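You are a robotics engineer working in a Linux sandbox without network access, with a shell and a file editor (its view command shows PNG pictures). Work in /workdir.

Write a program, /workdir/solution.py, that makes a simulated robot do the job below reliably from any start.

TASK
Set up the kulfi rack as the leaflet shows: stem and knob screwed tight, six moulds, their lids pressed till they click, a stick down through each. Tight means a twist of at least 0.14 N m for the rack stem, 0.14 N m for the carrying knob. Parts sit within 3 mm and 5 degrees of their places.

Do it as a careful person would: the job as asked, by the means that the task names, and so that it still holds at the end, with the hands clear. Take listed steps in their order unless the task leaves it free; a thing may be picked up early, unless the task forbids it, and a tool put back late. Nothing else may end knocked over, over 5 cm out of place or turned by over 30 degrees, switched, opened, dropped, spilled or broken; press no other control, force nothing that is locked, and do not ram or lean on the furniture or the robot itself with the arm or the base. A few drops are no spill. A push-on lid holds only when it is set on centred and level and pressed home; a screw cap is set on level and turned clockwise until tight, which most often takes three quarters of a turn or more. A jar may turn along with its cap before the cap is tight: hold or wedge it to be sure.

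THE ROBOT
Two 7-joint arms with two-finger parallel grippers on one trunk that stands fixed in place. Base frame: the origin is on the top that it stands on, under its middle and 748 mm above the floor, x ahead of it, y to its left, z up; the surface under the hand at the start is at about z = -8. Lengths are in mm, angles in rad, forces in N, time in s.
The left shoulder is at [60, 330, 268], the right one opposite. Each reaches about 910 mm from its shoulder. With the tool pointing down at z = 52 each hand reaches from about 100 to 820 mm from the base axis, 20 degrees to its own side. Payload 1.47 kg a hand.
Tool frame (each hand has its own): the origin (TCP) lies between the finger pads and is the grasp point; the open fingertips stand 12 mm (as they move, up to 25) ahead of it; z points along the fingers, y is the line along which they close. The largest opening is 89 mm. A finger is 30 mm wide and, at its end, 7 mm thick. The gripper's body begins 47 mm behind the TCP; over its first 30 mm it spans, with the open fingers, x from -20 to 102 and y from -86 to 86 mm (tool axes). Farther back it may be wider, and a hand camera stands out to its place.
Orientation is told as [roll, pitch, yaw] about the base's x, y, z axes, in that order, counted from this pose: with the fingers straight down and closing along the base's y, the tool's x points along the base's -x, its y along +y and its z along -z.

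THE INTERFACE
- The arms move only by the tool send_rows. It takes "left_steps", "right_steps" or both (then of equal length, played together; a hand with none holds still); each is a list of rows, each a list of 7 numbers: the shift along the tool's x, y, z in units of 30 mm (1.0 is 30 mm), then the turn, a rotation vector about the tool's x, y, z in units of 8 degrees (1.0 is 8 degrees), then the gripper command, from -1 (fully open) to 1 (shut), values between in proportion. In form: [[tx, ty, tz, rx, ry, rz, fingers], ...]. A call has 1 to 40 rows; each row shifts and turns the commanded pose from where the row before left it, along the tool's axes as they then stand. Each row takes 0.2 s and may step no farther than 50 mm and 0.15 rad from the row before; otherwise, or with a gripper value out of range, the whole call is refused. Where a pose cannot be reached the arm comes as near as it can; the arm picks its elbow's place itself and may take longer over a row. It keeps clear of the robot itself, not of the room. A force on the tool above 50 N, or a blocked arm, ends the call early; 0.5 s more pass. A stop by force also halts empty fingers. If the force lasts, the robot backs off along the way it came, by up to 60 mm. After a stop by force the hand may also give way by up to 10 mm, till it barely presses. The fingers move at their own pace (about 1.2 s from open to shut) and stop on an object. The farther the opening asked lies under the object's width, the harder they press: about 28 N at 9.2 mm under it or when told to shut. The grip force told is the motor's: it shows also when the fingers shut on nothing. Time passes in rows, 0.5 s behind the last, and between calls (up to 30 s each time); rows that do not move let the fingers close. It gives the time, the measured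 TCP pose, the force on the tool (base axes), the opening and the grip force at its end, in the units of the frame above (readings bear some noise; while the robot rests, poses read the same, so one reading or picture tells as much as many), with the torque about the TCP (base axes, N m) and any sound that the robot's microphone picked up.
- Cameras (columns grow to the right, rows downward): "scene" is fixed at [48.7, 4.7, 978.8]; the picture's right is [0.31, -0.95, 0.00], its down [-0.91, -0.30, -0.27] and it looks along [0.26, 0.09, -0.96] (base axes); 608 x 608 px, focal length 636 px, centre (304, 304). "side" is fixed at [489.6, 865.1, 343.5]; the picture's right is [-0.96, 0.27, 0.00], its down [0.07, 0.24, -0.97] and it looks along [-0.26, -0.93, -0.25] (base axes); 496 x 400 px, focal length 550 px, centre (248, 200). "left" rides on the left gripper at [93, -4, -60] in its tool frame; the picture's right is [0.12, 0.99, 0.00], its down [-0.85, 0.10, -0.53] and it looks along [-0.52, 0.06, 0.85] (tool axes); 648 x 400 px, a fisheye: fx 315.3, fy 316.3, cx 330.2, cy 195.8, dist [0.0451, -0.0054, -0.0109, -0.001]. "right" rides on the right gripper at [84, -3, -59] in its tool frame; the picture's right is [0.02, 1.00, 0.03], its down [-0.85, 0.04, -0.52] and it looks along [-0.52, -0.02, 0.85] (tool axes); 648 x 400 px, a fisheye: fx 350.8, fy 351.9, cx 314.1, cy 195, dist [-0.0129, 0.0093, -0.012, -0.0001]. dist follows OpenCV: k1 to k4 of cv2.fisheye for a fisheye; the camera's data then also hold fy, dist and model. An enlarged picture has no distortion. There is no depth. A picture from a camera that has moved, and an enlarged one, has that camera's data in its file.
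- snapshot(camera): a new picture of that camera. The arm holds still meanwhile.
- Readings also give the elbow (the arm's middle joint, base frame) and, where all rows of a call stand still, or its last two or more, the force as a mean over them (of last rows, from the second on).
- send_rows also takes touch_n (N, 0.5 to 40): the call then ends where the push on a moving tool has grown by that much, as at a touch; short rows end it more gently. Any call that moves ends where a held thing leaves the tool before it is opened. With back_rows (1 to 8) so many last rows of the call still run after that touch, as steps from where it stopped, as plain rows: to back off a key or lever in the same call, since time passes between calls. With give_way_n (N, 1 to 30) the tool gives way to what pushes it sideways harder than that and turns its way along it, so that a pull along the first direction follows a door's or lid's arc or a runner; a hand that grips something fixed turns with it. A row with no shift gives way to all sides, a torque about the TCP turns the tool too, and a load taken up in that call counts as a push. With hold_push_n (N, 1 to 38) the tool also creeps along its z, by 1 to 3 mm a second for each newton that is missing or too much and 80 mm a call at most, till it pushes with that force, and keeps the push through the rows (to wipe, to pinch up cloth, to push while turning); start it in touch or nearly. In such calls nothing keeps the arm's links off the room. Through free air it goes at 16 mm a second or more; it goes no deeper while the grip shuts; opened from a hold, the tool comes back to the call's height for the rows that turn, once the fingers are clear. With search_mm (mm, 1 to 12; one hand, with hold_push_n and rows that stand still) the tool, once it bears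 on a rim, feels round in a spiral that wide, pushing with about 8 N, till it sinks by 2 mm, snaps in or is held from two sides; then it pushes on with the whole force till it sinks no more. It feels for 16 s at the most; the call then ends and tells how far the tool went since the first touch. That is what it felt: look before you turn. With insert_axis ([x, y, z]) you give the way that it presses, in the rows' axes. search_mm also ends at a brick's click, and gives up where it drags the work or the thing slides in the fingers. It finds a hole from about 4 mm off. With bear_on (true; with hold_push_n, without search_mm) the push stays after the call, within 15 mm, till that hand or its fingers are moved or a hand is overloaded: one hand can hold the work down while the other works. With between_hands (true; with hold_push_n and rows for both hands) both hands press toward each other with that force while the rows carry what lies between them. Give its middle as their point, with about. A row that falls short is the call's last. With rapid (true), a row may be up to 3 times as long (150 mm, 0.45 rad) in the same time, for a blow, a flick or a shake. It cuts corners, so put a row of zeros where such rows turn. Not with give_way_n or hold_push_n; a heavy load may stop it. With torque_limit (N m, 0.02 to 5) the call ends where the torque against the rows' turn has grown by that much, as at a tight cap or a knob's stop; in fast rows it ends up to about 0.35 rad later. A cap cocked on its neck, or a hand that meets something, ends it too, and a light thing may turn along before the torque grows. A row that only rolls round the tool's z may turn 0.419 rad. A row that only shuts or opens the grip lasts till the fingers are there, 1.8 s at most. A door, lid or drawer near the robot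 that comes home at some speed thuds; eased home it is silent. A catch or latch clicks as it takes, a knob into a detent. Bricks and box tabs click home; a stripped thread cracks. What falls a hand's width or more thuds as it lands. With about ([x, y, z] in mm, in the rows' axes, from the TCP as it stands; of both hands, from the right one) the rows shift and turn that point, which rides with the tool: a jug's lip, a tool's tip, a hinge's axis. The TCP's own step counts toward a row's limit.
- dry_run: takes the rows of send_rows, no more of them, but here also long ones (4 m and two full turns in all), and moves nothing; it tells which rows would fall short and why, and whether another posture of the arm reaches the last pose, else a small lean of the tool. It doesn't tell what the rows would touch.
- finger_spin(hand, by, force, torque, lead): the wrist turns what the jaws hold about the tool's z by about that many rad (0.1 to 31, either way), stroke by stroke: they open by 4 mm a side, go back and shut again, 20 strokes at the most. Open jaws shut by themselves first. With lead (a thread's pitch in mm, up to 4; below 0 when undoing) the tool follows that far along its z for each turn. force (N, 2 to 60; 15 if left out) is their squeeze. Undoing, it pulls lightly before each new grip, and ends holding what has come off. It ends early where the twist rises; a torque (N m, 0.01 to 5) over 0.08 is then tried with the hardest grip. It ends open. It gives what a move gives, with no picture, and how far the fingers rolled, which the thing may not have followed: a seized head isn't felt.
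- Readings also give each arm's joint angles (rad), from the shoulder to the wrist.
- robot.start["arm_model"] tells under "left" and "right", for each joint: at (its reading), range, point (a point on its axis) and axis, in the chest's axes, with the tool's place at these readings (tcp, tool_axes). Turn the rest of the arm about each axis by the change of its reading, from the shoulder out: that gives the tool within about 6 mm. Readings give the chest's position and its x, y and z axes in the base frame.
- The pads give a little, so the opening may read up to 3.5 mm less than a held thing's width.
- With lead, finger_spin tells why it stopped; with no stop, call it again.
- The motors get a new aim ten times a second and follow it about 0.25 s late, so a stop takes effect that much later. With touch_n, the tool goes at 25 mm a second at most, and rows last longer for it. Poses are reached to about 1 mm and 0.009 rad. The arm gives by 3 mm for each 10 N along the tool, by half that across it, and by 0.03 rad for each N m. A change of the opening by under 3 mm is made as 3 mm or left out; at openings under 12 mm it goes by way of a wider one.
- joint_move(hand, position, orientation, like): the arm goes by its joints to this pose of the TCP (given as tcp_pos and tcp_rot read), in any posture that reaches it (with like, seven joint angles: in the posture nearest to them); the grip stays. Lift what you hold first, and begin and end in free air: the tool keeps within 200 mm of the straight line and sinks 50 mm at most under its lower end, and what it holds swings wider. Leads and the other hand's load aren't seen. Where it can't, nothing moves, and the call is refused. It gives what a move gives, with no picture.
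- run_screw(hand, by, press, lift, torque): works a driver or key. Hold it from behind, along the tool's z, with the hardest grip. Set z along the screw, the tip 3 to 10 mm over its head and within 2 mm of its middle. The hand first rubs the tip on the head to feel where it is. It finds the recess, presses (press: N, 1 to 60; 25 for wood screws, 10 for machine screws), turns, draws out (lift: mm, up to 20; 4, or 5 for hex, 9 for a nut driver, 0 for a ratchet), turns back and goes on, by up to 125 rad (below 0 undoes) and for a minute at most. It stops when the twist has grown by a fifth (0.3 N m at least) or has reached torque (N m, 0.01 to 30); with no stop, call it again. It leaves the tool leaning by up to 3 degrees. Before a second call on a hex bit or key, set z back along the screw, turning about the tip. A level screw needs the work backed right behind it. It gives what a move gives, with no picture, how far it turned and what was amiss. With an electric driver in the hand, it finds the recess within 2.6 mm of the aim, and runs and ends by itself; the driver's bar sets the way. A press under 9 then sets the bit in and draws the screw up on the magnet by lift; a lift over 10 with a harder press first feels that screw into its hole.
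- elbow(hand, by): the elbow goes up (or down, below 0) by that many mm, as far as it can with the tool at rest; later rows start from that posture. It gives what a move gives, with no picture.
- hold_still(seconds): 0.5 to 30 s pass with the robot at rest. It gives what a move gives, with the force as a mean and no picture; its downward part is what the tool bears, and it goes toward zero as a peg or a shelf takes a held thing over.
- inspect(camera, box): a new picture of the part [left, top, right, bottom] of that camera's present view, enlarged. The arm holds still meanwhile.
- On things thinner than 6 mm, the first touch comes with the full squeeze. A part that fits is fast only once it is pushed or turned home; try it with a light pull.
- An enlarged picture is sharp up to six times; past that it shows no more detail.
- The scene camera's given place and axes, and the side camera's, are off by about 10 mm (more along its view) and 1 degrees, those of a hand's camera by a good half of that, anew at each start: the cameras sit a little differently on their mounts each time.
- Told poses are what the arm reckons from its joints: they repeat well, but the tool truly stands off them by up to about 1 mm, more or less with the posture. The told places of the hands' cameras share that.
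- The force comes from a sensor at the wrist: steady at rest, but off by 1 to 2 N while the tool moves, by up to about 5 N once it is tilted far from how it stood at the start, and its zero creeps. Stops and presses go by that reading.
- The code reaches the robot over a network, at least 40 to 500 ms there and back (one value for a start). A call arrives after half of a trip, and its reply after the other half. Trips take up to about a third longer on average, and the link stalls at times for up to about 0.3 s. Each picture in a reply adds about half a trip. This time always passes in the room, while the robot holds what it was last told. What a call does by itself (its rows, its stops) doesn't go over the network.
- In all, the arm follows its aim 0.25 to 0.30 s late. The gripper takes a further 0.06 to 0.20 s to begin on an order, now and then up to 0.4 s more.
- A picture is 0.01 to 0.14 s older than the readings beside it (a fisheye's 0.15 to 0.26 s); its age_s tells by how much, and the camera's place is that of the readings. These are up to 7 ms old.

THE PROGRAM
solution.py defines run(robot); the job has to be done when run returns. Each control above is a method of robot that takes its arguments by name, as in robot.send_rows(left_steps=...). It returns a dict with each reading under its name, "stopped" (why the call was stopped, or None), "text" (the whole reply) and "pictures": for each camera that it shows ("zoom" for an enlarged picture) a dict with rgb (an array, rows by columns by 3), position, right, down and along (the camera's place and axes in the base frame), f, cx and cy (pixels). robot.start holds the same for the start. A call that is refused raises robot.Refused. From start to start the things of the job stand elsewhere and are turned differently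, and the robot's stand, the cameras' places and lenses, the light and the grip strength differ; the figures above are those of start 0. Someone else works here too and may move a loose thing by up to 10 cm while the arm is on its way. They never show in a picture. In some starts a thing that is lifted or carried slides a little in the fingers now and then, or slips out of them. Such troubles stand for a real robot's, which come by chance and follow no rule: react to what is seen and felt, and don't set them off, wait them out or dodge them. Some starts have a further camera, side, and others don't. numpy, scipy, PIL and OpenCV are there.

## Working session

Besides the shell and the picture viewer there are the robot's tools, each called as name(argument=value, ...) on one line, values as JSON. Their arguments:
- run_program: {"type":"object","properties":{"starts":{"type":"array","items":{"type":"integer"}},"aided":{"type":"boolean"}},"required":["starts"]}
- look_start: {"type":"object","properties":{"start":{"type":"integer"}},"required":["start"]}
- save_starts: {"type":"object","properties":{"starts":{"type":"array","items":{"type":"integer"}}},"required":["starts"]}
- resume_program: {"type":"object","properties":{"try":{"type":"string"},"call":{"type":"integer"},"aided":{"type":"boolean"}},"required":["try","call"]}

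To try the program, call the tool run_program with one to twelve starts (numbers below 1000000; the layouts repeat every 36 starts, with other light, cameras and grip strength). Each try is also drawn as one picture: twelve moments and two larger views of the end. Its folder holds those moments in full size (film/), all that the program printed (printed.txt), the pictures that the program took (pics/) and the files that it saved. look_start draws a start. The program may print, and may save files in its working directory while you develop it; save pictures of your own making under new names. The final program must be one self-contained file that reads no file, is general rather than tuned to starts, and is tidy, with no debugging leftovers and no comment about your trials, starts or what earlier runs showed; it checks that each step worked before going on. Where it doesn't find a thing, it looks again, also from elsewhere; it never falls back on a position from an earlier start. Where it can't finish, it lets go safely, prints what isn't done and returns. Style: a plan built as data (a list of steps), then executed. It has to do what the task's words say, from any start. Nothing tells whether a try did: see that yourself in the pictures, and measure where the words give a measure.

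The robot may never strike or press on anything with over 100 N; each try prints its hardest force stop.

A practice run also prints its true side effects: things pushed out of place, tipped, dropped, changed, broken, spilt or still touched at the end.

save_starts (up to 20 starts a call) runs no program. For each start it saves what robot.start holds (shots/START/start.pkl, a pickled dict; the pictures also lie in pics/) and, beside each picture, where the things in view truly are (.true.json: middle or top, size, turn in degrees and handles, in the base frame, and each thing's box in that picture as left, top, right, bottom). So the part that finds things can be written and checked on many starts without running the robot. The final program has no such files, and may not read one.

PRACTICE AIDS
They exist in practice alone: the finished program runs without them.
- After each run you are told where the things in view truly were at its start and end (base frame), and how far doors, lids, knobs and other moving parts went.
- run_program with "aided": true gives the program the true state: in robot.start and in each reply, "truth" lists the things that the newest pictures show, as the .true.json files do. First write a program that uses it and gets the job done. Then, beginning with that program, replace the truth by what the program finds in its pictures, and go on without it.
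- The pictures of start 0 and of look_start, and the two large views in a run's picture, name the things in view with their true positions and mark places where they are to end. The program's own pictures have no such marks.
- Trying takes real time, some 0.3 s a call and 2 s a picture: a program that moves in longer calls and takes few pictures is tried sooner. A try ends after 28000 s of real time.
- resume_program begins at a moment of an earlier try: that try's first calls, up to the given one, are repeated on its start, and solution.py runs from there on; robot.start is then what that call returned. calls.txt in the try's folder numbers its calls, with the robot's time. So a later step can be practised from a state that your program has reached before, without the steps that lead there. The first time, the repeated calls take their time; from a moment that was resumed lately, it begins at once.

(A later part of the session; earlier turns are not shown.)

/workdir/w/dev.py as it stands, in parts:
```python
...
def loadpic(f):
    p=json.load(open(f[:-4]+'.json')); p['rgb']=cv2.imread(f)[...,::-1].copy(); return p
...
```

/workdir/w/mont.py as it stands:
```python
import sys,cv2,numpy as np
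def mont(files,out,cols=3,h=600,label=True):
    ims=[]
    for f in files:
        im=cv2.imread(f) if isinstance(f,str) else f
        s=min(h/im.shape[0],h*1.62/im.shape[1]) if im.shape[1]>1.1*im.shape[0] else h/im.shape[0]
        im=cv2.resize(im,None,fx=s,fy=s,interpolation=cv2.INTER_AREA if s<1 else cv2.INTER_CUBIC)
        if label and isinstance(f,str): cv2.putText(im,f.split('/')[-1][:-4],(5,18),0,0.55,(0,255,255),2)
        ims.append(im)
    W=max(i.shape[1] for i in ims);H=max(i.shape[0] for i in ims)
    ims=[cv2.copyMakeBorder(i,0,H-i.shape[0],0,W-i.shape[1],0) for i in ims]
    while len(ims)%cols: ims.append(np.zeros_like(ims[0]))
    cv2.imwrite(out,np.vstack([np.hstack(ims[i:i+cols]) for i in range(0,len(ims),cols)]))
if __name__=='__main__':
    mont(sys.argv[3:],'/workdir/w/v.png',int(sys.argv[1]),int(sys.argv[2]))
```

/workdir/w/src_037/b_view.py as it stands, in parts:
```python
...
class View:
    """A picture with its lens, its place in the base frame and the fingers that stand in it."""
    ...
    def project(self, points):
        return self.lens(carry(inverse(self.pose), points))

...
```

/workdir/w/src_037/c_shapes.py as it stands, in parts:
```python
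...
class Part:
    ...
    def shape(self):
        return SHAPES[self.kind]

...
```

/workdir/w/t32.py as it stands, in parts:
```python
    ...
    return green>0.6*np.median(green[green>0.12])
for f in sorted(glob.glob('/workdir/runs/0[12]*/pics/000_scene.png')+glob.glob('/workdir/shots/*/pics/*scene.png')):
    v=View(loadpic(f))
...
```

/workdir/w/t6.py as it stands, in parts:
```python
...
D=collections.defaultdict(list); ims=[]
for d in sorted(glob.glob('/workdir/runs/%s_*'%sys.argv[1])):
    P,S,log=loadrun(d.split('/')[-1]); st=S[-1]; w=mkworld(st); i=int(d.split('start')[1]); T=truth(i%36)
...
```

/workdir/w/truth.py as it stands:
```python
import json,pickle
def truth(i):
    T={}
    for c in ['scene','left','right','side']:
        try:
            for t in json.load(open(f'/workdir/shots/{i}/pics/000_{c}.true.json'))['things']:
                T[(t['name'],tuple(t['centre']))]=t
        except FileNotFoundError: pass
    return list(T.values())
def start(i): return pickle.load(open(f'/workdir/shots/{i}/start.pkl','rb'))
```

run_program(starts=[248674,943305,513665,864507,437080,232201,393645,759609,969541,262159,572322,52452])

```text
start 248674: the program ran to its end; ended at 1219 s after 641 calls; force stops 0; side effects: none; picture: runs/037_start248674/film.png
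truly, at the start (base frame, mm): mould rack middle [307.0, 86.0, 36.0], turned 100.0 degrees; kulfi mould middle [260.0, 322.0, 43.0], turned 141.0 degrees; bamboo stick middle [501.0, 62.0, 71.0], turned 91.0 degrees; kulfi mould middle [311.0, 258.0, 43.0], turned -30.0 degrees; bamboo stick middle [500.0, 106.0, 71.0], turned 91.0 degrees; kulfi mould middle [133.0, -76.0, 36.0], turned 15.0 degrees; bamboo stick middle [500.0, 151.0, 71.0], turned 91.0 degrees; kulfi mould middle [319.0, 332.0, 43.0], turned -120.0 degrees; bamboo stick middle [499.0, 195.0, 71.0], turned 91.0 degrees; kulfi mould middle [438.0, 221.0, 43.0], turned -51.0 degrees; bamboo stick middle [499.0, 239.0, 71.0], turned 91.0 degrees; kulfi mould middle [472.0, 366.0, 43.0], turned 29.0 degrees; bamboo stick middle [498.0, 285.0, 71.0], turned 91.0 degrees; rack stem middle [505.0, -8.0, 63.0], turned 157.0 degrees; carrying knob middle [546.0, -93.0, 21.0], turned 15.0 degrees; mould lid middle [271.0, -34.0, 13.0], turned 41.0 degrees
truly, at the end (base frame, mm): mould rack middle [311.0, 86.0, 36.0], turned 99.0 degrees; kulfi mould middle [253.0, 109.0, 48.0], turned 99.0 degrees; bamboo stick middle [302.0, 148.0, 76.0], turned 58.0 degrees; kulfi mould middle [359.0, 125.0, 48.0], turned 156.0 degrees; bamboo stick middle [359.0, 125.0, 76.0], turned 129.0 degrees; kulfi mould middle [263.0, 48.0, 48.0], turned -111.0 degrees; bamboo stick middle [253.0, 109.0, 76.0], turned 98.0 degrees; kulfi mould middle [321.0, 26.0, 48.0], turned -107.0 degrees; bamboo stick middle [264.0, 48.0, 76.0], turned 49.0 degrees; kulfi mould middle [302.0, 147.0, 48.0], turned -82.0 degrees; bamboo stick middle [321.0, 26.0, 76.0], turned 58.0 degrees; kulfi mould middle [368.0, 64.0, 48.0], turned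 -1.0 degrees; bamboo stick middle [369.0, 64.0, 76.0], turned 88.0 degrees; rack stem middle [311.0, 86.0, 107.0], turned -48.0 degrees; carrying knob middle [311.0, 86.0, 166.0], turned -63.0 degrees; mould lid middle [359.0, 125.0, 88.0], turned 107.0 degrees
put mould 6 in: stopped in row 5 (left hand): the held thing left the tool; the commanded pose is now the measured one
The kulfi rack is set up.

start 943305: the program ran to its end; ended at 1251 s after 699 calls; force stops 0; side effects: none; picture: runs/037_start943305/film.png
truly, at the start (base frame, mm): mould rack middle [298.0, 101.0, 38.0], turned -89.0 degrees; kulfi mould middle [105.0, 96.0, 38.0], turned -124.0 degrees; bamboo stick middle [484.0, 49.0, 74.0], turned 82.0 degrees; kulfi mould middle [228.0, 406.0, 46.0], turned -81.0 degrees; bamboo stick middle [495.0, 93.0, 74.0], turned 82.0 degrees; kulfi mould middle [325.0, 410.0, 46.0], turned 55.0 degrees; bamboo stick middle [501.0, 138.0, 74.0], turned 82.0 degrees; kulfi mould middle [41.0, 185.0, 38.0], turned -133.0 degrees; bamboo stick middle [503.0, 183.0, 74.0], turned 82.0 degrees; kulfi mould middle [383.0, 240.0, 46.0], turned 152.0 degrees; bamboo stick middle [515.0, 227.0, 74.0], turned 82.0 degrees; kulfi mould middle [504.0, 349.0, 46.0], turned -47.0 degrees; bamboo stick middle [521.0, 272.0, 74.0], turned 82.0 degrees; rack stem middle [471.0, -39.0, 65.0], turned -124.0 degrees; carrying knob middle [388.0, 18.0, 23.0], turned 44.0 degrees; mould lid middle [126.0, 179.0, 7.0], turned 30.0 degrees
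truly, at the end (base frame, mm): mould rack middle [304.0, 98.0, 38.0], turned -85.0 degrees; kulfi mould middle [297.0, 160.0, 51.0], turned -59.0 degrees; bamboo stick middle [355.0, 134.0, 79.0], turned 99.0 degrees; kulfi mould middle [310.0, 36.0, 51.0], turned -133.0 degrees; bamboo stick middle [296.0, 161.0, 79.0], turned 5.0 degrees; kulfi mould middle [253.0, 62.0, 51.0], turned -62.0 degrees; bamboo stick middle [247.0, 124.0, 79.0], turned 105.0 degrees; kulfi mould middle [247.0, 124.0, 51.0], turned 77.0 degrees; bamboo stick middle [252.0, 62.0, 79.0], turned 46.0 degrees; kulfi mould middle [355.0, 134.0, 51.0], turned 161.0 degrees; bamboo stick middle [310.0, 35.0, 79.0], turned 65.0 degrees; kulfi mould middle [361.0, 71.0, 51.0], turned -35.0 degrees; bamboo stick middle [361.0, 72.0, 79.0], turned 75.0 degrees; rack stem middle [304.0, 98.0, 111.0], turned 98.0 degrees; carrying knob middle [304.0, 98.0, 170.0], turned -69.0 degrees; mould lid middle [247.0, 124.0, 91.0], turned -149.0 degrees
The kulfi rack is set up.

start 513665: the program ran to its end; ended at 1330 s after 648 calls; force stops 0; side effects: none; picture: runs/037_start513665/film.png
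truly, at the start (base frame, mm): mould rack middle [324.0, -136.0, 40.0], turned -90.0 degrees; kulfi mould middle [171.0, 155.0, 48.0], turned -153.0 degrees; bamboo stick middle [513.0, -113.0, 78.0], turned 104.0 degrees; kulfi mould middle [83.0, -107.0, 40.0], turned 109.0 degrees; bamboo stick middle [505.0, -71.0, 78.0], turned 104.0 degrees; kulfi mould middle [169.0, -211.0, 40.0], turned 12.0 degrees; bamboo stick middle [493.0, -25.0, 78.0], turned 104.0 degrees; kulfi mould middle [287.0, 67.0, 48.0], turned 52.0 degrees; bamboo stick middle [479.0, 20.0, 78.0], turned 104.0 degrees; kulfi mould middle [360.0, 41.0, 48.0], turned -76.0 degrees; bamboo stick middle [466.0, 70.0, 78.0], turned 104.0 degrees; kulfi mould middle [376.0, 206.0, 48.0], turned -56.0 degrees; bamboo stick middle [455.0, 112.0, 78.0], turned 104.0 degrees; rack stem middle [546.0, -207.0, 69.0], turned -27.0 degrees; carrying knob middle [579.0, -266.0, 24.0], turned 144.0 degrees; mould lid middle [212.0, -334.0, 8.0], turned -129.0 degrees
truly, at the end (base frame, mm): mould rack middle [328.0, -134.0, 40.0], turned -87.0 degrees; kulfi mould middle [332.0, -200.0, 53.0], turned -176.0 degrees; bamboo stick middle [323.0, -69.0, 83.0], turned -170.0 degrees; kulfi mould middle [273.0, -170.0, 53.0], turned 38.0 degrees; bamboo stick middle [383.0, -98.0, 83.0], turned 104.0 degrees; kulfi mould middle [384.0, -98.0, 53.0], turned 52.0 degrees; bamboo stick middle [270.0, -103.0, 83.0], turned 163.0 degrees; kulfi mould middle [270.0, -104.0, 53.0], turned -170.0 degrees; bamboo stick middle [273.0, -169.0, 83.0], turned 53.0 degrees; kulfi mould middle [324.0, -69.0, 53.0], turned -29.0 degrees; bamboo stick middle [332.0, -200.0, 83.0], turned 135.0 degrees; kulfi mould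 middle [387.0, -164.0, 53.0], turned -55.0 degrees; bamboo stick middle [388.0, -165.0, 83.0], turned 117.0 degrees; rack stem middle [328.0, -134.0, 116.0], turned -139.0 degrees; carrying knob middle [328.0, -134.0, 179.0], turned 58.0 degrees; mould lid middle [324.0, -69.0, 96.0], turned -80.0 degrees
The kulfi rack is set up.

start 864507: the program ran to its end; ended at 1268 s after 673 calls; force stops 0; side effects: none; picture: runs/037_start864507/film.png
truly, at the start (base frame, mm): mould rack middle [254.0, -40.0, 32.0], turned -171.0 degrees; kulfi mould middle [263.0, 89.0, 39.0], turned 51.0 degrees; bamboo stick middle [492.0, -51.0, 67.0], turned 99.0 degrees; kulfi mould middle [205.0, 173.0, 39.0], turned -101.0 degrees; bamboo stick middle [486.0, -7.0, 67.0], turned 99.0 degrees; kulfi mould middle [178.0, 249.0, 39.0], turned -115.0 degrees; bamboo stick middle [479.0, 36.0, 67.0], turned 99.0 degrees; kulfi mould middle [127.0, 84.0, 31.0], turned 20.0 degrees; bamboo stick middle [472.0, 79.0, 67.0], turned 99.0 degrees; kulfi mould middle [395.0, 103.0, 39.0], turned 114.0 degrees; bamboo stick middle [464.0, 127.0, 67.0], turned 81.0 degrees; kulfi mould middle [316.0, 292.0, 39.0], turned -5.0 degrees; bamboo stick middle [458.0, 166.0, 67.0], turned 99.0 degrees; rack stem middle [492.0, -122.0, 58.0], turned -142.0 degrees; carrying knob middle [550.0, -240.0, 17.0], turned 61.0 degrees; mould lid middle [338.0, -291.0, 9.0], turned 110.0 degrees
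truly, at the end (base frame, mm): mould rack middle [256.0, -36.0, 32.0], turned -167.0 degrees; kulfi mould middle [315.0, -22.0, 44.0], turned 67.0 degrees; bamboo stick middle [214.0, 7.0, 72.0], turned 73.0 degrees; kulfi mould middle [215.0, 7.0, 44.0], turned 100.0 degrees; bamboo stick middle [316.0, -22.0, 72.0], turned 154.0 degrees; kulfi mould middle [197.0, -51.0, 44.0], turned 85.0 degrees; bamboo stick middle [273.0, 22.0, 72.0], turned 64.0 degrees; kulfi mould middle [299.0, -80.0, 44.0], turned 137.0 degrees; bamboo stick middle [197.0, -51.0, 72.0], turned 22.0 degrees; kulfi mould middle [273.0, 23.0, 44.0], turned 10.0 degrees; bamboo stick middle [239.0, -95.0, 72.0], turned 38.0 degrees; kulfi mould middle [239.0, -95.0, 44.0], turned 76.0 degrees; bamboo stick middle [299.0, -81.0, 72.0], turned 92.0 degrees; rack stem middle [256.0, -36.0, 102.0], turned -4.0 degrees; carrying knob middle [256.0, -36.0, 160.0], turned 177.0 degrees; mould lid middle [197.0, -51.0, 84.0], turned -151.0 degrees
put mould 2 in: the fingers missed the mould
The kulfi rack is set up.

start 437080: the program ran to its end; ended at 1309 s after 682 calls; force stops 0; side effects: none; picture: runs/037_start437080/film.png
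truly, at the start (base frame, mm): mould rack middle [295.0, 20.0, 36.0], turned -81.0 degrees; kulfi mould middle [293.0, 298.0, 45.0], turned -60.0 degrees; bamboo stick middle [495.0, -8.0, 76.0], turned 97.0 degrees; kulfi mould middle [120.0, 152.0, 37.0], turned 68.0 degrees; bamboo stick middle [489.0, 41.0, 76.0], turned 97.0 degrees; kulfi mould middle [115.0, 55.0, 37.0], turned 72.0 degrees; bamboo stick middle [483.0, 90.0, 76.0], turned 97.0 degrees; kulfi mould middle [271.0, 196.0, 45.0], turned -134.0 degrees; bamboo stick middle [477.0, 138.0, 76.0], turned 97.0 degrees; kulfi mould middle [365.0, 223.0, 45.0], turned -35.0 degrees; bamboo stick middle [471.0, 187.0, 76.0], turned 97.0 degrees; kulfi mould middle [545.0, 304.0, 15.0], turned 92.0 degrees; bamboo stick middle [465.0, 236.0, 76.0], turned 97.0 degrees; rack stem middle [500.0, -72.0, 66.0], turned -148.0 degrees; carrying knob middle [423.0, 42.0, 20.0], turned -68.0 degrees; mould lid middle [104.0, -174.0, 3.0], turned 143.0 degrees
truly, at the end (base frame, mm): mould rack middle [298.0, 21.0, 36.0], turned -86.0 degrees; kulfi mould middle [304.0, -48.0, 50.0], turned -31.0 degrees; bamboo stick middle [236.0, 50.0, 81.0], turned 87.0 degrees; kulfi mould middle [242.0, -19.0, 50.0], turned -43.0 degrees; bamboo stick middle [354.0, 60.0, 81.0], turned 107.0 degrees; kulfi mould middle [293.0, 89.0, 50.0], turned 159.0 degrees; bamboo stick middle [292.0, 90.0, 81.0], turned 46.0 degrees; kulfi mould middle [354.0, 60.0, 50.0], turned -84.0 degrees; bamboo stick middle [241.0, -18.0, 81.0], turned 111.0 degrees; kulfi mould middle [236.0, 50.0, 50.0], turned -24.0 degrees; bamboo stick middle [303.0, -48.0, 81.0], turned 25.0 degrees; kulfi mould middle [360.0, -10.0, 50.0], turned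 -174.0 degrees; bamboo stick middle [360.0, -9.0, 81.0], turned 64.0 degrees; rack stem middle [298.0, 21.0, 116.0], turned 88.0 degrees; carrying knob middle [298.0, 21.0, 181.0], turned 60.0 degrees; mould lid middle [236.0, 50.0, 95.0], turned -130.0 degrees
put mould 6 in: stopped (left hand): the held thing left the tool; the commanded pose is now the measured one
set lid 3 on: stopped in row 6 (right hand): the held thing left the tool; the commanded pose is now the measured one
The kulfi rack is set up.

start 232201: the program ran to its end; ended at 1042 s after 630 calls; force stops 0; side effects: none; picture: runs/037_start232201/film.png
truly, at the start (base frame, mm): mould rack middle [297.0, 25.0, 35.0], turned -15.0 degrees; kulfi mould middle [227.0, 355.0, 43.0], turned -104.0 degrees; bamboo stick middle [481.0, -5.0, 72.0], turned 93.0 degrees; kulfi mould middle [174.0, 183.0, 43.0], turned 144.0 degrees; bamboo stick middle [474.0, 42.0, 72.0], turned 95.0 degrees; kulfi mould middle [120.0, 46.0, 35.0], turned -65.0 degrees; bamboo stick middle [477.0, 88.0, 72.0], turned 93.0 degrees; kulfi mould middle [232.0, 276.0, 43.0], turned 60.0 degrees; bamboo stick middle [475.0, 133.0, 72.0], turned 93.0 degrees; kulfi mould middle [389.0, 166.0, 43.0], turned 145.0 degrees; bamboo stick middle [471.0, 177.0, 72.0], turned 93.0 degrees; kulfi mould middle [422.0, 270.0, 43.0], turned 97.0 degrees; bamboo stick middle [471.0, 227.0, 72.0], turned 93.0 degrees; rack stem middle [469.0, -83.0, 63.0], turned -50.0 degrees; carrying knob middle [469.0, -206.0, 19.0], turned -147.0 degrees; mould lid middle [312.0, -172.0, 11.0], turned 105.0 degrees
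truly, at the end (base frame, mm): mould rack middle [297.0, 28.0, 35.0], turned -9.0 degrees; kulfi mould middle [361.0, 17.0, 48.0], turned -129.0 degrees; bamboo stick middle [274.0, 88.0, 77.0], turned 1.0 degrees; kulfi mould middle [233.0, 37.0, 48.0], turned -36.0 degrees; bamboo stick middle [337.0, 79.0, 77.0], turned 103.0 degrees; kulfi mould middle [274.0, 88.0, 48.0], turned 46.0 degrees; bamboo stick middle [232.0, 37.0, 77.0], turned 112.0 degrees; kulfi mould middle [257.0, -23.0, 48.0], turned -42.0 degrees; bamboo stick middle [257.0, -23.0, 77.0], turned 102.0 degrees; kulfi mould middle [337.0, 78.0, 48.0], turned 42.0 degrees; bamboo stick middle [320.0, -32.0, 77.0], turned 101.0 degrees; kulfi mould middle [321.0, -32.0, 48.0], turned 127.0 degrees; bamboo stick middle [361.0, 17.0, 77.0], turned 28.0 degrees; rack stem middle [297.0, 28.0, 109.0], turned 15.0 degrees; carrying knob middle [297.0, 28.0, 171.0], turned -36.0 degrees; mould lid middle [233.0, 37.0, 90.0], turned -115.0 degrees
The kulfi rack is set up.

start 393645: the program ran to its end; ended at 1177 s after 724 calls; force stops 0; side effects: none; picture: runs/037_start393645/film.png
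truly, at the start (base frame, mm): mould rack middle [268.0, -85.0, 28.0], turned -79.0 degrees; kulfi mould middle [97.0, 54.0, 28.0], turned 67.0 degrees; bamboo stick middle [447.0, -99.0, 62.0], turned 101.0 degrees; kulfi mould middle [191.0, 209.0, 35.0], turned 54.0 degrees; bamboo stick middle [439.0, -56.0, 62.0], turned 101.0 degrees; kulfi mould middle [77.0, -69.0, 28.0], turned 3.0 degrees; bamboo stick middle [431.0, -14.0, 62.0], turned 101.0 degrees; kulfi mould middle [187.0, 80.0, 35.0], turned -101.0 degrees; bamboo stick middle [419.0, 28.0, 62.0], turned 101.0 degrees; kulfi mould middle [277.0, 50.0, 35.0], turned 164.0 degrees; bamboo stick middle [415.0, 71.0, 62.0], turned 101.0 degrees; kulfi mould middle [403.0, 186.0, 35.0], turned 47.0 degrees; bamboo stick middle [407.0, 114.0, 62.0], turned 101.0 degrees; rack stem middle [458.0, -165.0, 54.0], turned -157.0 degrees; carrying knob middle [460.0, -282.0, 13.0], turned -55.0 degrees; mould lid middle [311.0, -393.0, 6.0], turned 59.0 degrees
truly, at the end (base frame, mm): mould rack middle [268.0, -83.0, 28.0], turned -74.0 degrees; kulfi mould middle [226.0, -126.0, 40.0], turned -63.0 degrees; bamboo stick middle [210.0, -68.0, 67.0], turned 74.0 degrees; kulfi mould middle [326.0, -97.0, 40.0], turned 29.0 degrees; bamboo stick middle [311.0, -40.0, 67.0], turned 95.0 degrees; kulfi mould middle [210.0, -68.0, 40.0], turned -101.0 degrees; bamboo stick middle [252.0, -24.0, 67.0], turned 65.0 degrees; kulfi mould middle [252.0, -24.0, 40.0], turned -8.0 degrees; bamboo stick middle [226.0, -125.0, 67.0], turned 105.0 degrees; kulfi mould middle [310.0, -40.0, 40.0], turned -102.0 degrees; bamboo stick middle [285.0, -140.0, 67.0], turned 35.0 degrees; kulfi mould middle [285.0, -141.0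, 40.0], turned 49.0 degrees; bamboo stick middle [327.0, -97.0, 67.0], turned 79.0 degrees; rack stem middle [268.0, -83.0, 97.0], turned -1.0 degrees; carrying knob middle [268.0, -83.0, 155.0], turned 53.0 degrees; mould lid middle [285.0, -141.0, 79.0], turned -131.0 degrees
set the knob on: the knob stuck 9 mm over its place
The kulfi rack is set up.

start 759609: the program ran to its end; ended at 1346 s after 665 calls; force stops 0; side effects: none; picture: runs/037_start759609/film.png
truly, at the start (base frame, mm): mould rack middle [324.0, -99.0, 32.0], turned -72.0 degrees; kulfi mould middle [209.0, 140.0, 39.0], turned 144.0 degrees; bamboo stick middle [518.0, -69.0, 68.0], turned 106.0 degrees; kulfi mould middle [299.0, 74.0, 39.0], turned -179.0 degrees; bamboo stick middle [511.0, -24.0, 68.0], turned 106.0 degrees; kulfi mould middle [178.0, -31.0, 32.0], turned 39.0 degrees; bamboo stick middle [499.0, 20.0, 68.0], turned 106.0 degrees; kulfi mould middle [183.0, 226.0, 39.0], turned -117.0 degrees; bamboo stick middle [486.0, 64.0, 68.0], turned 106.0 degrees; kulfi mould middle [421.0, -11.0, 39.0], turned -60.0 degrees; bamboo stick middle [474.0, 107.0, 68.0], turned 106.0 degrees; kulfi mould middle [430.0, 217.0, 39.0], turned 102.0 degrees; bamboo stick middle [462.0, 151.0, 68.0], turned 106.0 degrees; rack stem middle [521.0, -149.0, 59.0], turned 86.0 degrees; carrying knob middle [541.0, -221.0, 16.0], turned 118.0 degrees; mould lid middle [232.0, 72.0, 8.0], turned 115.0 degrees
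truly, at the end (base frame, mm): mould rack middle [326.0, -99.0, 32.0], turned -64.0 degrees; kulfi mould middle [263.0, -94.0, 44.0], turned 119.0 degrees; bamboo stick middle [361.0, -47.0, 73.0], turned 147.0 degrees; kulfi mould middle [299.0, -41.0, 44.0], turned -96.0 degrees; bamboo stick middle [299.0, -41.0, 73.0], turned 52.0 degrees; kulfi mould middle [361.0, -47.0, 44.0], turned 72.0 degrees; bamboo stick middle [263.0, -94.0, 73.0], turned 76.0 degrees; kulfi mould middle [354.0, -155.0, 44.0], turned -162.0 degrees; bamboo stick middle [292.0, -151.0, 73.0], turned 25.0 degrees; kulfi mould middle [390.0, -104.0, 44.0], turned -4.0 degrees; bamboo stick middle [355.0, -155.0, 73.0], turned 74.0 degrees; kulfi mould middle [291.0, -151.0, 44.0], turned -165.0 degrees; bamboo stick middle [390.0, -104.0, 73.0], turned 105.0 degrees; rack stem middle [326.0, -99.0, 105.0], turned 141.0 degrees; carrying knob middle [326.0, -99.0, 165.0], turned -146.0 degrees; mould lid middle [263.0, -94.0, 85.0], turned -180.0 degrees
put mould 1 in: the mould isn't where it was
The kulfi rack is set up.

start 969541: the program ran to its end; ended at 1218 s after 649 calls; force stops 0; side effects: none; picture: runs/037_start969541/film.png
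truly, at the start (base frame, mm): mould rack middle [295.0, -26.0, 33.0], turned -79.0 degrees; kulfi mould middle [252.0, 111.0, 41.0], turned 150.0 degrees; bamboo stick middle [493.0, -54.0, 71.0], turned 95.0 degrees; kulfi mould middle [119.0, 70.0, 33.0], turned 142.0 degrees; bamboo stick middle [492.0, -2.0, 71.0], turned 77.0 degrees; kulfi mould middle [138.0, 241.0, 33.0], turned 98.0 degrees; bamboo stick middle [483.0, 43.0, 71.0], turned 112.0 degrees; kulfi mould middle [286.0, 250.0, 41.0], turned 104.0 degrees; bamboo stick middle [484.0, 89.0, 71.0], turned 95.0 degrees; kulfi mould middle [396.0, 189.0, 41.0], turned -158.0 degrees; bamboo stick middle [478.0, 134.0, 71.0], turned 95.0 degrees; kulfi mould middle [489.0, 266.0, 41.0], turned -110.0 degrees; bamboo stick middle [474.0, 185.0, 71.0], turned 95.0 degrees; rack stem middle [495.0, -166.0, 62.0], turned -150.0 degrees; carrying knob middle [431.0, 41.0, 17.0], turned 26.0 degrees; mould lid middle [125.0, -36.0, 1.0], turned -11.0 degrees
truly, at the end (base frame, mm): mould rack middle [298.0, -23.0, 33.0], turned -67.0 degrees; kulfi mould middle [337.0, 30.0, 46.0], turned 24.0 degrees; bamboo stick middle [272.0, 36.0, 76.0], turned 164.0 degrees; kulfi mould middle [273.0, 37.0, 46.0], turned -87.0 degrees; bamboo stick middle [337.0, 30.0, 76.0], turned 95.0 degrees; kulfi mould middle [325.0, -84.0, 46.0], turned 53.0 degrees; bamboo stick middle [234.0, -16.0, 76.0], turned 92.0 degrees; kulfi mould middle [260.0, -75.0, 46.0], turned 155.0 degrees; bamboo stick middle [259.0, -76.0, 76.0], turned 152.0 degrees; kulfi mould middle [233.0, -16.0, 46.0], turned -134.0 degrees; bamboo stick middle [324.0, -84.0, 76.0], turned 135.0 degrees; kulfi mould middle [364.0, -30.0, 46.0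], turned 44.0 degrees; bamboo stick middle [363.0, -30.0, 76.0], turned 68.0 degrees; rack stem middle [298.0, -23.0, 109.0], turned -167.0 degrees; carrying knob middle [298.0, -23.0, 171.0], turned 1.0 degrees; mould lid middle [337.0, 30.0, 89.0], turned 87.0 degrees
The kulfi rack is set up.

start 262159: the program ran to its end; ended at 1473 s after 708 calls; force stops 0; side effects: none; picture: runs/037_start262159/film.png
truly, at the start (base frame, mm): mould rack middle [247.0, -113.0, 36.0], turned 53.0 degrees; kulfi mould middle [207.0, 61.0, 44.0], turned 106.0 degrees; bamboo stick middle [484.0, -58.0, 72.0], turned 102.0 degrees; kulfi mould middle [155.0, 199.0, 44.0], turned -159.0 degrees; bamboo stick middle [475.0, -14.0, 72.0], turned 102.0 degrees; kulfi mould middle [209.0, 181.0, 44.0], turned 6.0 degrees; bamboo stick middle [461.0, 29.0, 72.0], turned 108.0 degrees; kulfi mould middle [97.0, 64.0, 17.0], turned 117.0 degrees; bamboo stick middle [456.0, 73.0, 72.0], turned 102.0 degrees; kulfi mould middle [381.0, 64.0, 44.0], turned -171.0 degrees; bamboo stick middle [443.0, 115.0, 72.0], turned 101.0 degrees; kulfi mould middle [269.0, 167.0, 44.0], turned -35.0 degrees; bamboo stick middle [438.0, 161.0, 72.0], turned 102.0 degrees; rack stem middle [511.0, -184.0, 63.0], turned 139.0 degrees; carrying knob middle [437.0, -125.0, 21.0], turned -64.0 degrees; mould lid middle [254.0, -419.0, 11.0], turned 16.0 degrees
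truly, at the end (base frame, mm): mould rack middle [249.0, -111.0, 36.0], turned 71.0 degrees; kulfi mould middle [269.0, -53.0, 49.0], turned -144.0 degrees; bamboo stick middle [269.0, -53.0, 77.0], turned 118.0 degrees; kulfi mould middle [289.0, -157.0, 49.0], turned -164.0 degrees; bamboo stick middle [208.0, -63.0, 77.0], turned 80.0 degrees; kulfi mould middle [229.0, -169.0, 49.0], turned -25.0 degrees; bamboo stick middle [188.0, -122.0, 77.0], turned 56.0 degrees; kulfi mould middle [310.0, -99.0, 49.0], turned -94.0 degrees; bamboo stick middle [229.0, -170.0, 77.0], turned 105.0 degrees; kulfi mould middle [209.0, -63.0, 49.0], turned -54.0 degrees; bamboo stick middle [290.0, -158.0, 77.0], turned 170.0 degrees; kulfi mould middle [188.0, -122.0, 49.0], turned -106.0 degrees; bamboo stick middle [309.0, -99.0, 77.0], turned 150.0 degrees; rack stem middle [249.0, -111.0, 107.0], turned -173.0 degrees; carrying knob middle [249.0, -111.0, 166.0], turned 48.0 degrees; mould lid middle [310.0, -99.0, 89.0], turned -137.0 degrees
set the knob on: the fingers missed the knob
The kulfi rack is set up.

start 572322: the program ran to its end; ended at 1270 s after 662 calls; force stops 0; side effects: none; picture: runs/037_start572322/film.png
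truly, at the start (base frame, mm): mould rack middle [306.0, -52.0, 30.0], turned -96.0 degrees; kulfi mould middle [372.0, 264.0, 38.0], turned 63.0 degrees; bamboo stick middle [490.0, -97.0, 66.0], turned 71.0 degrees; kulfi mould middle [107.0, 95.0, 30.0], turned -178.0 degrees; bamboo stick middle [506.0, -59.0, 66.0], turned 71.0 degrees; kulfi mould middle [165.0, 13.0, 30.0], turned -165.0 degrees; bamboo stick middle [520.0, -17.0, 66.0], turned 71.0 degrees; kulfi mould middle [222.0, 254.0, 10.0], turned -49.0 degrees; bamboo stick middle [532.0, 27.0, 66.0], turned 71.0 degrees; kulfi mould middle [438.0, -21.0, 38.0], turned -76.0 degrees; bamboo stick middle [548.0, 73.0, 66.0], turned 71.0 degrees; kulfi mould middle [461.0, 259.0, 38.0], turned 84.0 degrees; bamboo stick middle [561.0, 112.0, 66.0], turned 71.0 degrees; rack stem middle [484.0, -186.0, 57.0], turned -140.0 degrees; carrying knob middle [494.0, -267.0, 15.0], turned -110.0 degrees; mould lid middle [195.0, -176.0, 7.0], turned 65.0 degrees
truly, at the end (base frame, mm): mould rack middle [308.0, -51.0, 30.0], turned -78.0 degrees; kulfi mould middle [262.0, -92.0, 43.0], turned 118.0 degrees; bamboo stick middle [356.0, -9.0, 71.0], turned 40.0 degrees; kulfi mould middle [249.0, -31.0, 43.0], turned -64.0 degrees; bamboo stick middle [296.0, 12.0, 71.0], turned 49.0 degrees; kulfi mould middle [296.0, 11.0, 43.0], turned -92.0 degrees; bamboo stick middle [249.0, -32.0, 71.0], turned 43.0 degrees; kulfi mould middle [368.0, -70.0, 43.0], turned 28.0 degrees; bamboo stick middle [263.0, -92.0, 71.0], turned 43.0 degrees; kulfi mould middle [356.0, -10.0, 43.0], turned -47.0 degrees; bamboo stick middle [322.0, -112.0, 71.0], turned 82.0 degrees; kulfi mould middle [322.0, -113.0,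 43.0], turned 131.0 degrees; bamboo stick middle [368.0, -71.0, 71.0], turned -12.0 degrees; rack stem middle [308.0, -51.0, 102.0], turned -131.0 degrees; carrying knob middle [308.0, -51.0, 162.0], turned 126.0 degrees; mould lid middle [296.0, 11.0, 83.0], turned 178.0 degrees
The kulfi rack is set up.

start 52452: the program ran to its end; ended at 1042 s after 641 calls; force stops 0; side effects: none; picture: runs/037_start52452/film.png
truly, at the start (base frame, mm): mould rack middle [256.0, 92.0, 30.0], turned -109.0 degrees; kulfi mould middle [273.0, 395.0, 38.0], turned 24.0 degrees; bamboo stick middle [440.0, 28.0, 66.0], turned 77.0 degrees; kulfi mould middle [265.0, 333.0, 38.0], turned -154.0 degrees; bamboo stick middle [449.0, 71.0, 66.0], turned 82.0 degrees; kulfi mould middle [244.0, 213.0, 38.0], turned -78.0 degrees; bamboo stick middle [459.0, 115.0, 66.0], turned 77.0 degrees; kulfi mould middle [219.0, 406.0, 38.0], turned 56.0 degrees; bamboo stick middle [469.0, 158.0, 66.0], turned 77.0 degrees; kulfi mould middle [400.0, 150.0, 38.0], turned -122.0 degrees; bamboo stick middle [478.0, 197.0, 66.0], turned 93.0 degrees; kulfi mould middle [331.0, 284.0, 38.0], turned 139.0 degrees; bamboo stick middle [489.0, 245.0, 66.0], turned 57.0 degrees; rack stem middle [429.0, -53.0, 57.0], turned -110.0 degrees; carrying knob middle [315.0, -137.0, 15.0], turned -131.0 degrees; mould lid middle [74.0, 94.0, 0.0], turned 167.0 degrees
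truly, at the end (base frame, mm): mould rack middle [257.0, 90.0, 30.0], turned -109.0 degrees; kulfi mould middle [237.0, 32.0, 43.0], turned -64.0 degrees; bamboo stick middle [278.0, 148.0, 71.0], turned 51.0 degrees; kulfi mould middle [196.0, 79.0, 43.0], turned -173.0 degrees; bamboo stick middle [317.0, 102.0, 71.0], turned 73.0 degrees; kulfi mould middle [317.0, 102.0, 43.0], turned -56.0 degrees; bamboo stick middle [218.0, 137.0, 71.0], turned 9.0 degrees; kulfi mould middle [298.0, 43.0, 43.0], turned 99.0 degrees; bamboo stick middle [196.0, 79.0, 71.0], turned -20.0 degrees; kulfi mould middle [278.0, 148.0, 43.0], turned 149.0 degrees; bamboo stick middle [236.0, 31.0, 71.0], turned 115.0 degrees; kulfi mould middle [217.0, 138.0, 43.0], turned 104.0 degrees; bamboo stick middle [298.0, 43.0, 71.0], turned 37.0 degrees; rack stem middle [257.0, 90.0, 102.0], turned -179.0 degrees; carrying knob middle [257.0, 90.0, 161.0], turned 106.0 degrees; mould lid middle [217.0, 138.0, 83.0], turned -105.0 degrees
The kulfi rack is set up.
```

```bash
cd /workdir && ls runs/037_start437080 runs/037_start437080/film && cmp solution.py w/final_037.py && cat > w/t74.py <<'EOF'
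import glob,cv2,numpy as np
ims=[]
for d in sorted(glob.glob('/workdir/runs/037_*')):
    im=cv2.imread(d+'/film.png'); print(d,im.shape)
EOF
python w/t74.py | head -3
```

```text
runs/037_start437080:
calls.txt
film
film.png
pics
printed.txt
solution.py

runs/037_start437080/film:
00_0s.png
01_32s.png
02_88s.png
03_127s.png
04_209s.png
05_294s.png
06_460s.png
07_635s.png
08_782s.png
09_915s.png
10_1138s.png
11_1309s.png
/workdir/runs/037_start232201 (1000, 1280, 3)
/workdir/runs/037_start248674 (1000, 1280, 3)
/workdir/runs/037_start262159 (1000, 1280, 3)
```

View /workdir/runs/037_start437080/film.png

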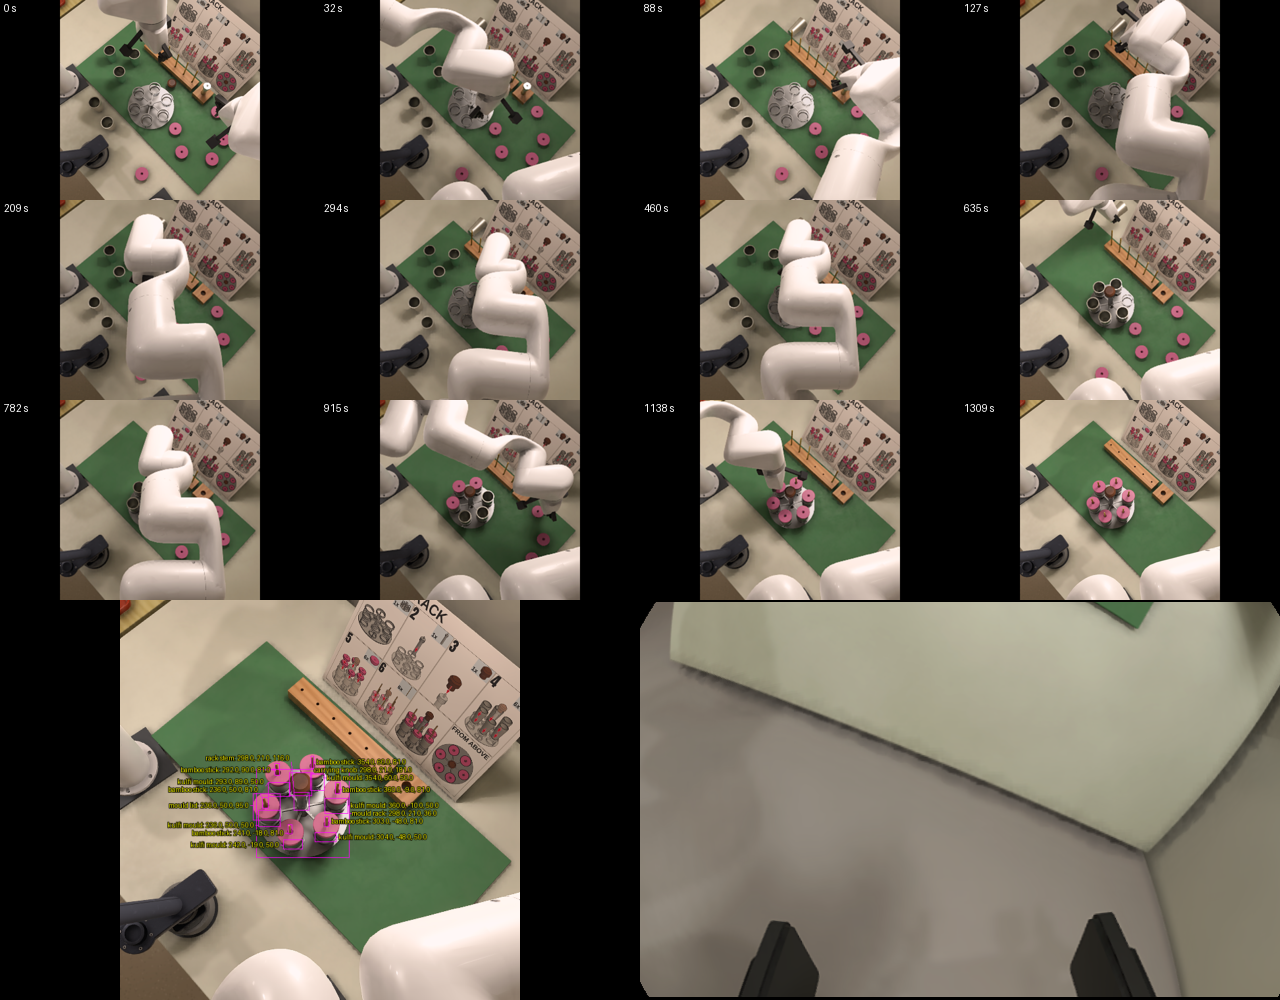

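```bash
cd /workdir && cat > w/t74.py <<'EOF'
import glob,cv2,sys,numpy as np
ims=[]
for d in sorted(glob.glob('/workdir/runs/%s_*'%sys.argv[1])):
    im=cv2.imread(sorted(glob.glob(d+'/film/*.png'))[-1]); f=im.astype(float)+2
    m=((f[...,2]>1.5*f[...,1])&(f[...,0]>1.05*f[...,1])&(f[...,2]>90)).astype(np.float32); b=cv2.GaussianBlur(m,(0,0),im.shape[0]/14)
    y,x=np.unravel_index(b.argmax(),b.shape); h=int(im.shape[0]*0.17)
    c=cv2.resize(cv2.getRectSubPix(im,(2*h,2*h),(float(x),float(y))),(400,400),interpolation=cv2.INTER_CUBIC); cv2.putText(c,d.split('start')[1],(5,20),0,0.7,(0,255,255),2); ims.append(c)
ims+=[ims[0]*0]*(-len(ims)%4)
cv2.imwrite('/workdir/w/ends.png',np.vstack([np.hstack(ims[i:i+4]) for i in range(0,len(ims),4)]))
EOF
python w/t74.py 037
```

```text
(no output)
```

View /workdir/w/ends.png

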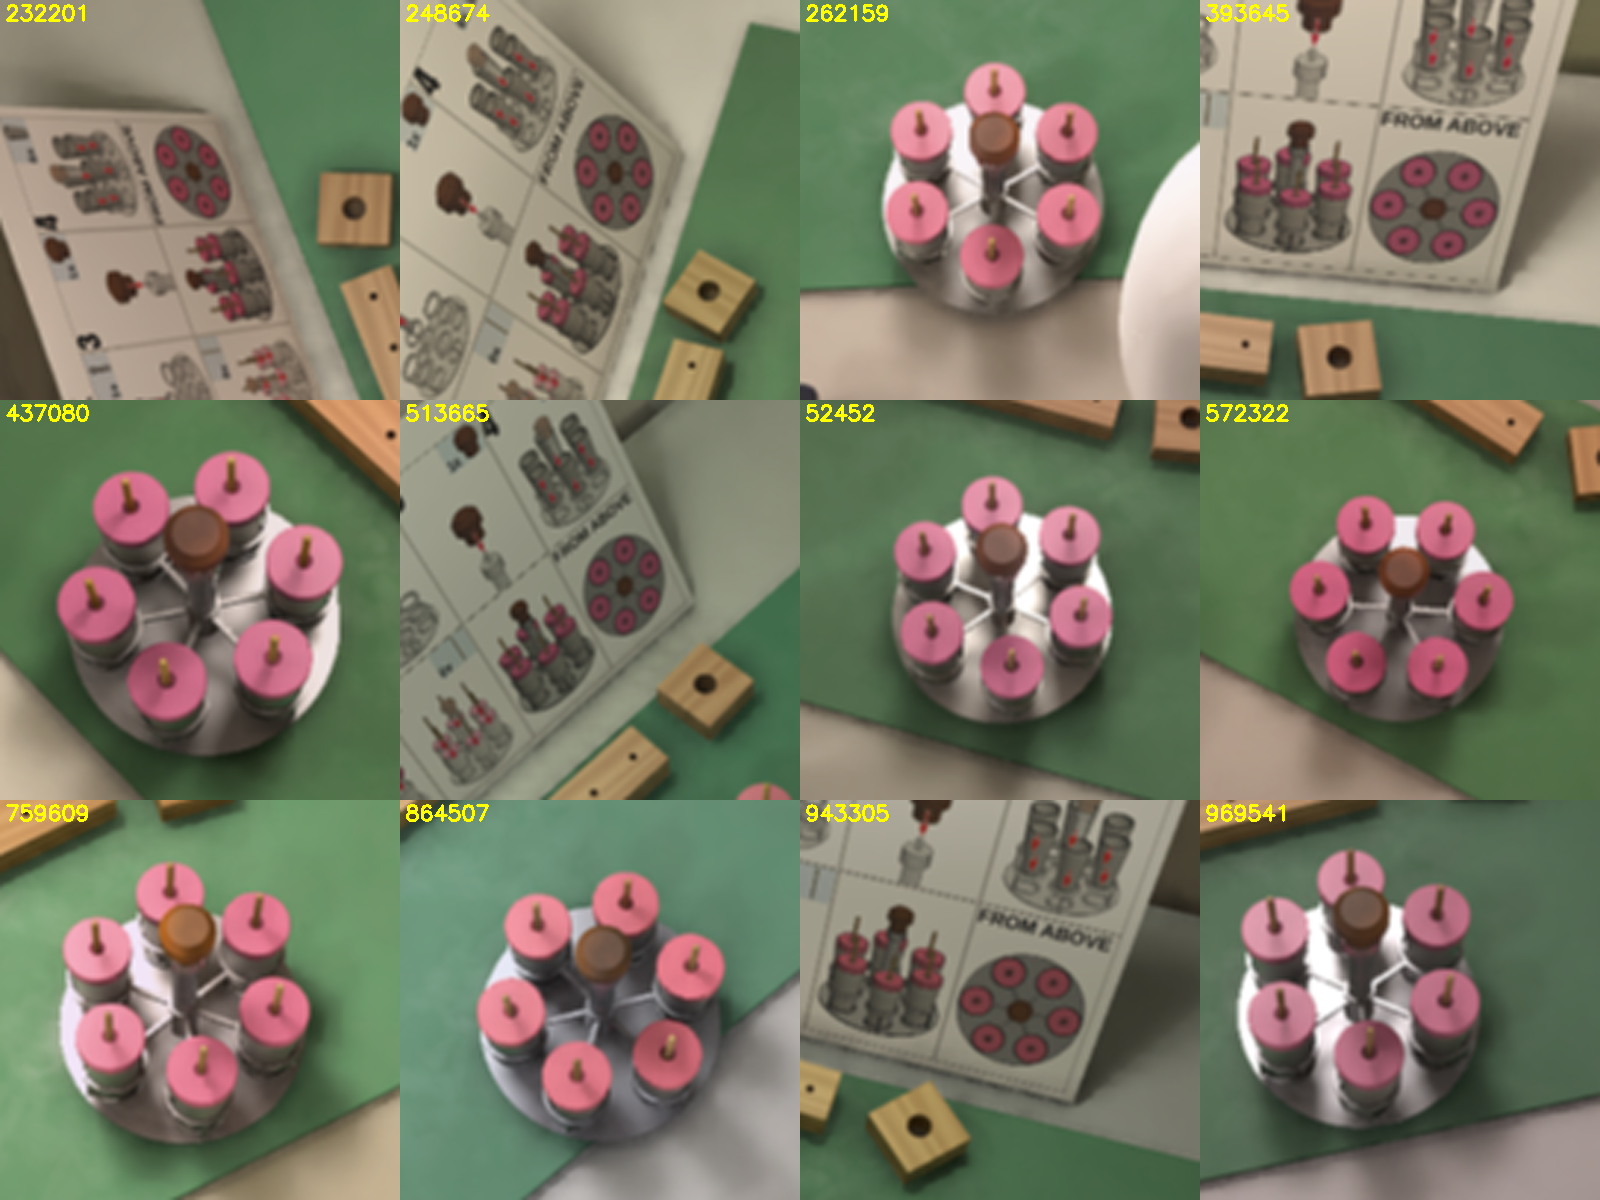

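```bash
cd /workdir/w && cat > t75.py <<'EOF'
from dev import *
R={248674:(311,86),943305:(304,98),513665:(328,-134),232201:(297,28),393645:(268,-83)}
ims=[]
for n,c in R.items():
    d='/workdir/runs/037_start%d'%n; im=cv2.imread(sorted(glob.glob(d+'/film/*.png'))[-1]); v=View(loadpic(sorted(glob.glob(d+'/pics/*scene.png'))[0]))
    x,y=v.project(np.array([*c,80.]))*im.shape[1]/v.size[0]; h=int(im.shape[0]*0.17)
    c=cv2.resize(cv2.getRectSubPix(im,(2*h,2*h),(float(x),float(y))),(380,380),interpolation=cv2.INTER_CUBIC); cv2.putText(c,str(n),(5,20),0,0.7,(0,255,255),2); ims.append(c)
cv2.imwrite('ends.png',np.hstack(ims))
# heights of the middles at the end: rack, mould, stick, stem, knob, lid
E={248674:(36,48,76,107,166,88),943305:(38,51,79,111,170,91),513665:(40,53,83,116,179,96),864507:(32,44,72,102,160,84),437080:(36,50,81,116,181,95),232201:(35,48,77,109,171,90),393645:(28,40,67,97,155,79),759609:(32,44,73,105,165,85),969541:(33,46,76,109,171,89),262159:(36,49,77,107,166,89),572322:(30,43,71,102,162,83),52452:(30,43,71,102,161,83)}
N=np.array([32,45,73,106,166.5,86.5])
for n,z in E.items():
    s,z0=np.polyfit(N,z,1); print(n,'scale %.3f'%s,np.array(z)-s*N-z0)
EOF
python t75.py; grep -c . ../runs/037_*/printed.txt
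```

```text
248674 scale 0.967 [ 0.26 -0.31  0.61 -0.3   0.19 -0.45]
943305 scale 0.980 [-0.2   0.05  0.6   0.25 -0.07 -0.63]
513665 scale 1.033 [ 0.1  -0.34  0.73 -0.37  0.11 -0.22]
864507 scale 0.951 [-0.08 -0.44  0.92 -0.47 -0.01  0.08]
437080 scale 1.078 [-0.23 -0.24  0.59  0.02 -0.18  0.04]
232201 scale 1.010 [ 0.01 -0.12  0.61 -0.7   0.22 -0.02]
393645 scale 0.943 [ 0.17 -0.09  0.49 -0.63  0.3  -0.24]
759609 scale 0.991 [ 0.35 -0.53  0.73  0.03  0.08 -0.65]
969541 scale 1.026 [-0.11 -0.45  0.81 -0.06 -0.15 -0.04]
262159 scale 0.963 [-0.47  0.02  1.06 -0.71  0.04  0.06]
572322 scale 0.979 [-0.13  0.15  0.75 -0.55  0.25 -0.46]
52452 scale 0.972 [-0.33  0.03  0.83 -0.23 -0.01 -0.29]
../runs/037_start232201/printed.txt:1
../runs/037_start248674/printed.txt:2
../runs/037_start262159/printed.txt:2
../runs/037_start393645/printed.txt:2
../runs/037_start437080/printed.txt:3
../runs/037_start513665/printed.txt:1
../runs/037_start52452/printed.txt:1
../runs/037_start572322/printed.txt:1
../runs/037_start759609/printed.txt:2
../runs/037_start864507/printed.txt:2
../runs/037_start943305/printed.txt:1
../runs/037_start969541/printed.txt:1
```

View /workdir/w/ends.png

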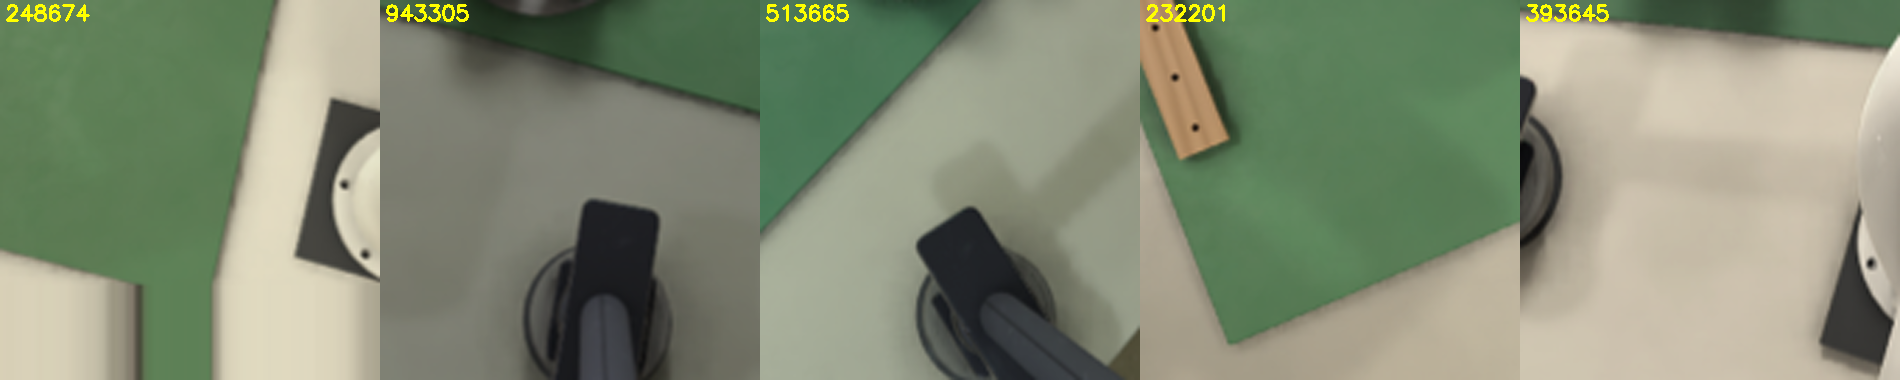

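```bash
cd /workdir/w && python - <<'EOF'
import glob,cv2,numpy as np
ims=[]
for n in (248674,943305,513665,232201,393645):
    im=cv2.imread(sorted(glob.glob('/workdir/runs/037_start%d/film/*.png'%n))[-1]); print(im.shape)
    im=cv2.resize(im,(600,600)); cv2.putText(im,str(n),(5,20),0,0.7,(0,255,255),2); ims.append(im)
ims.append(ims[0]*0)
cv2.imwrite('ends.png',np.vstack([np.hstack(ims[:3]),np.hstack(ims[3:])]))
EOF
```

```text
(400, 640, 3)
(400, 640, 3)
(400, 640, 3)
(400, 640, 3)
(400, 640, 3)
```

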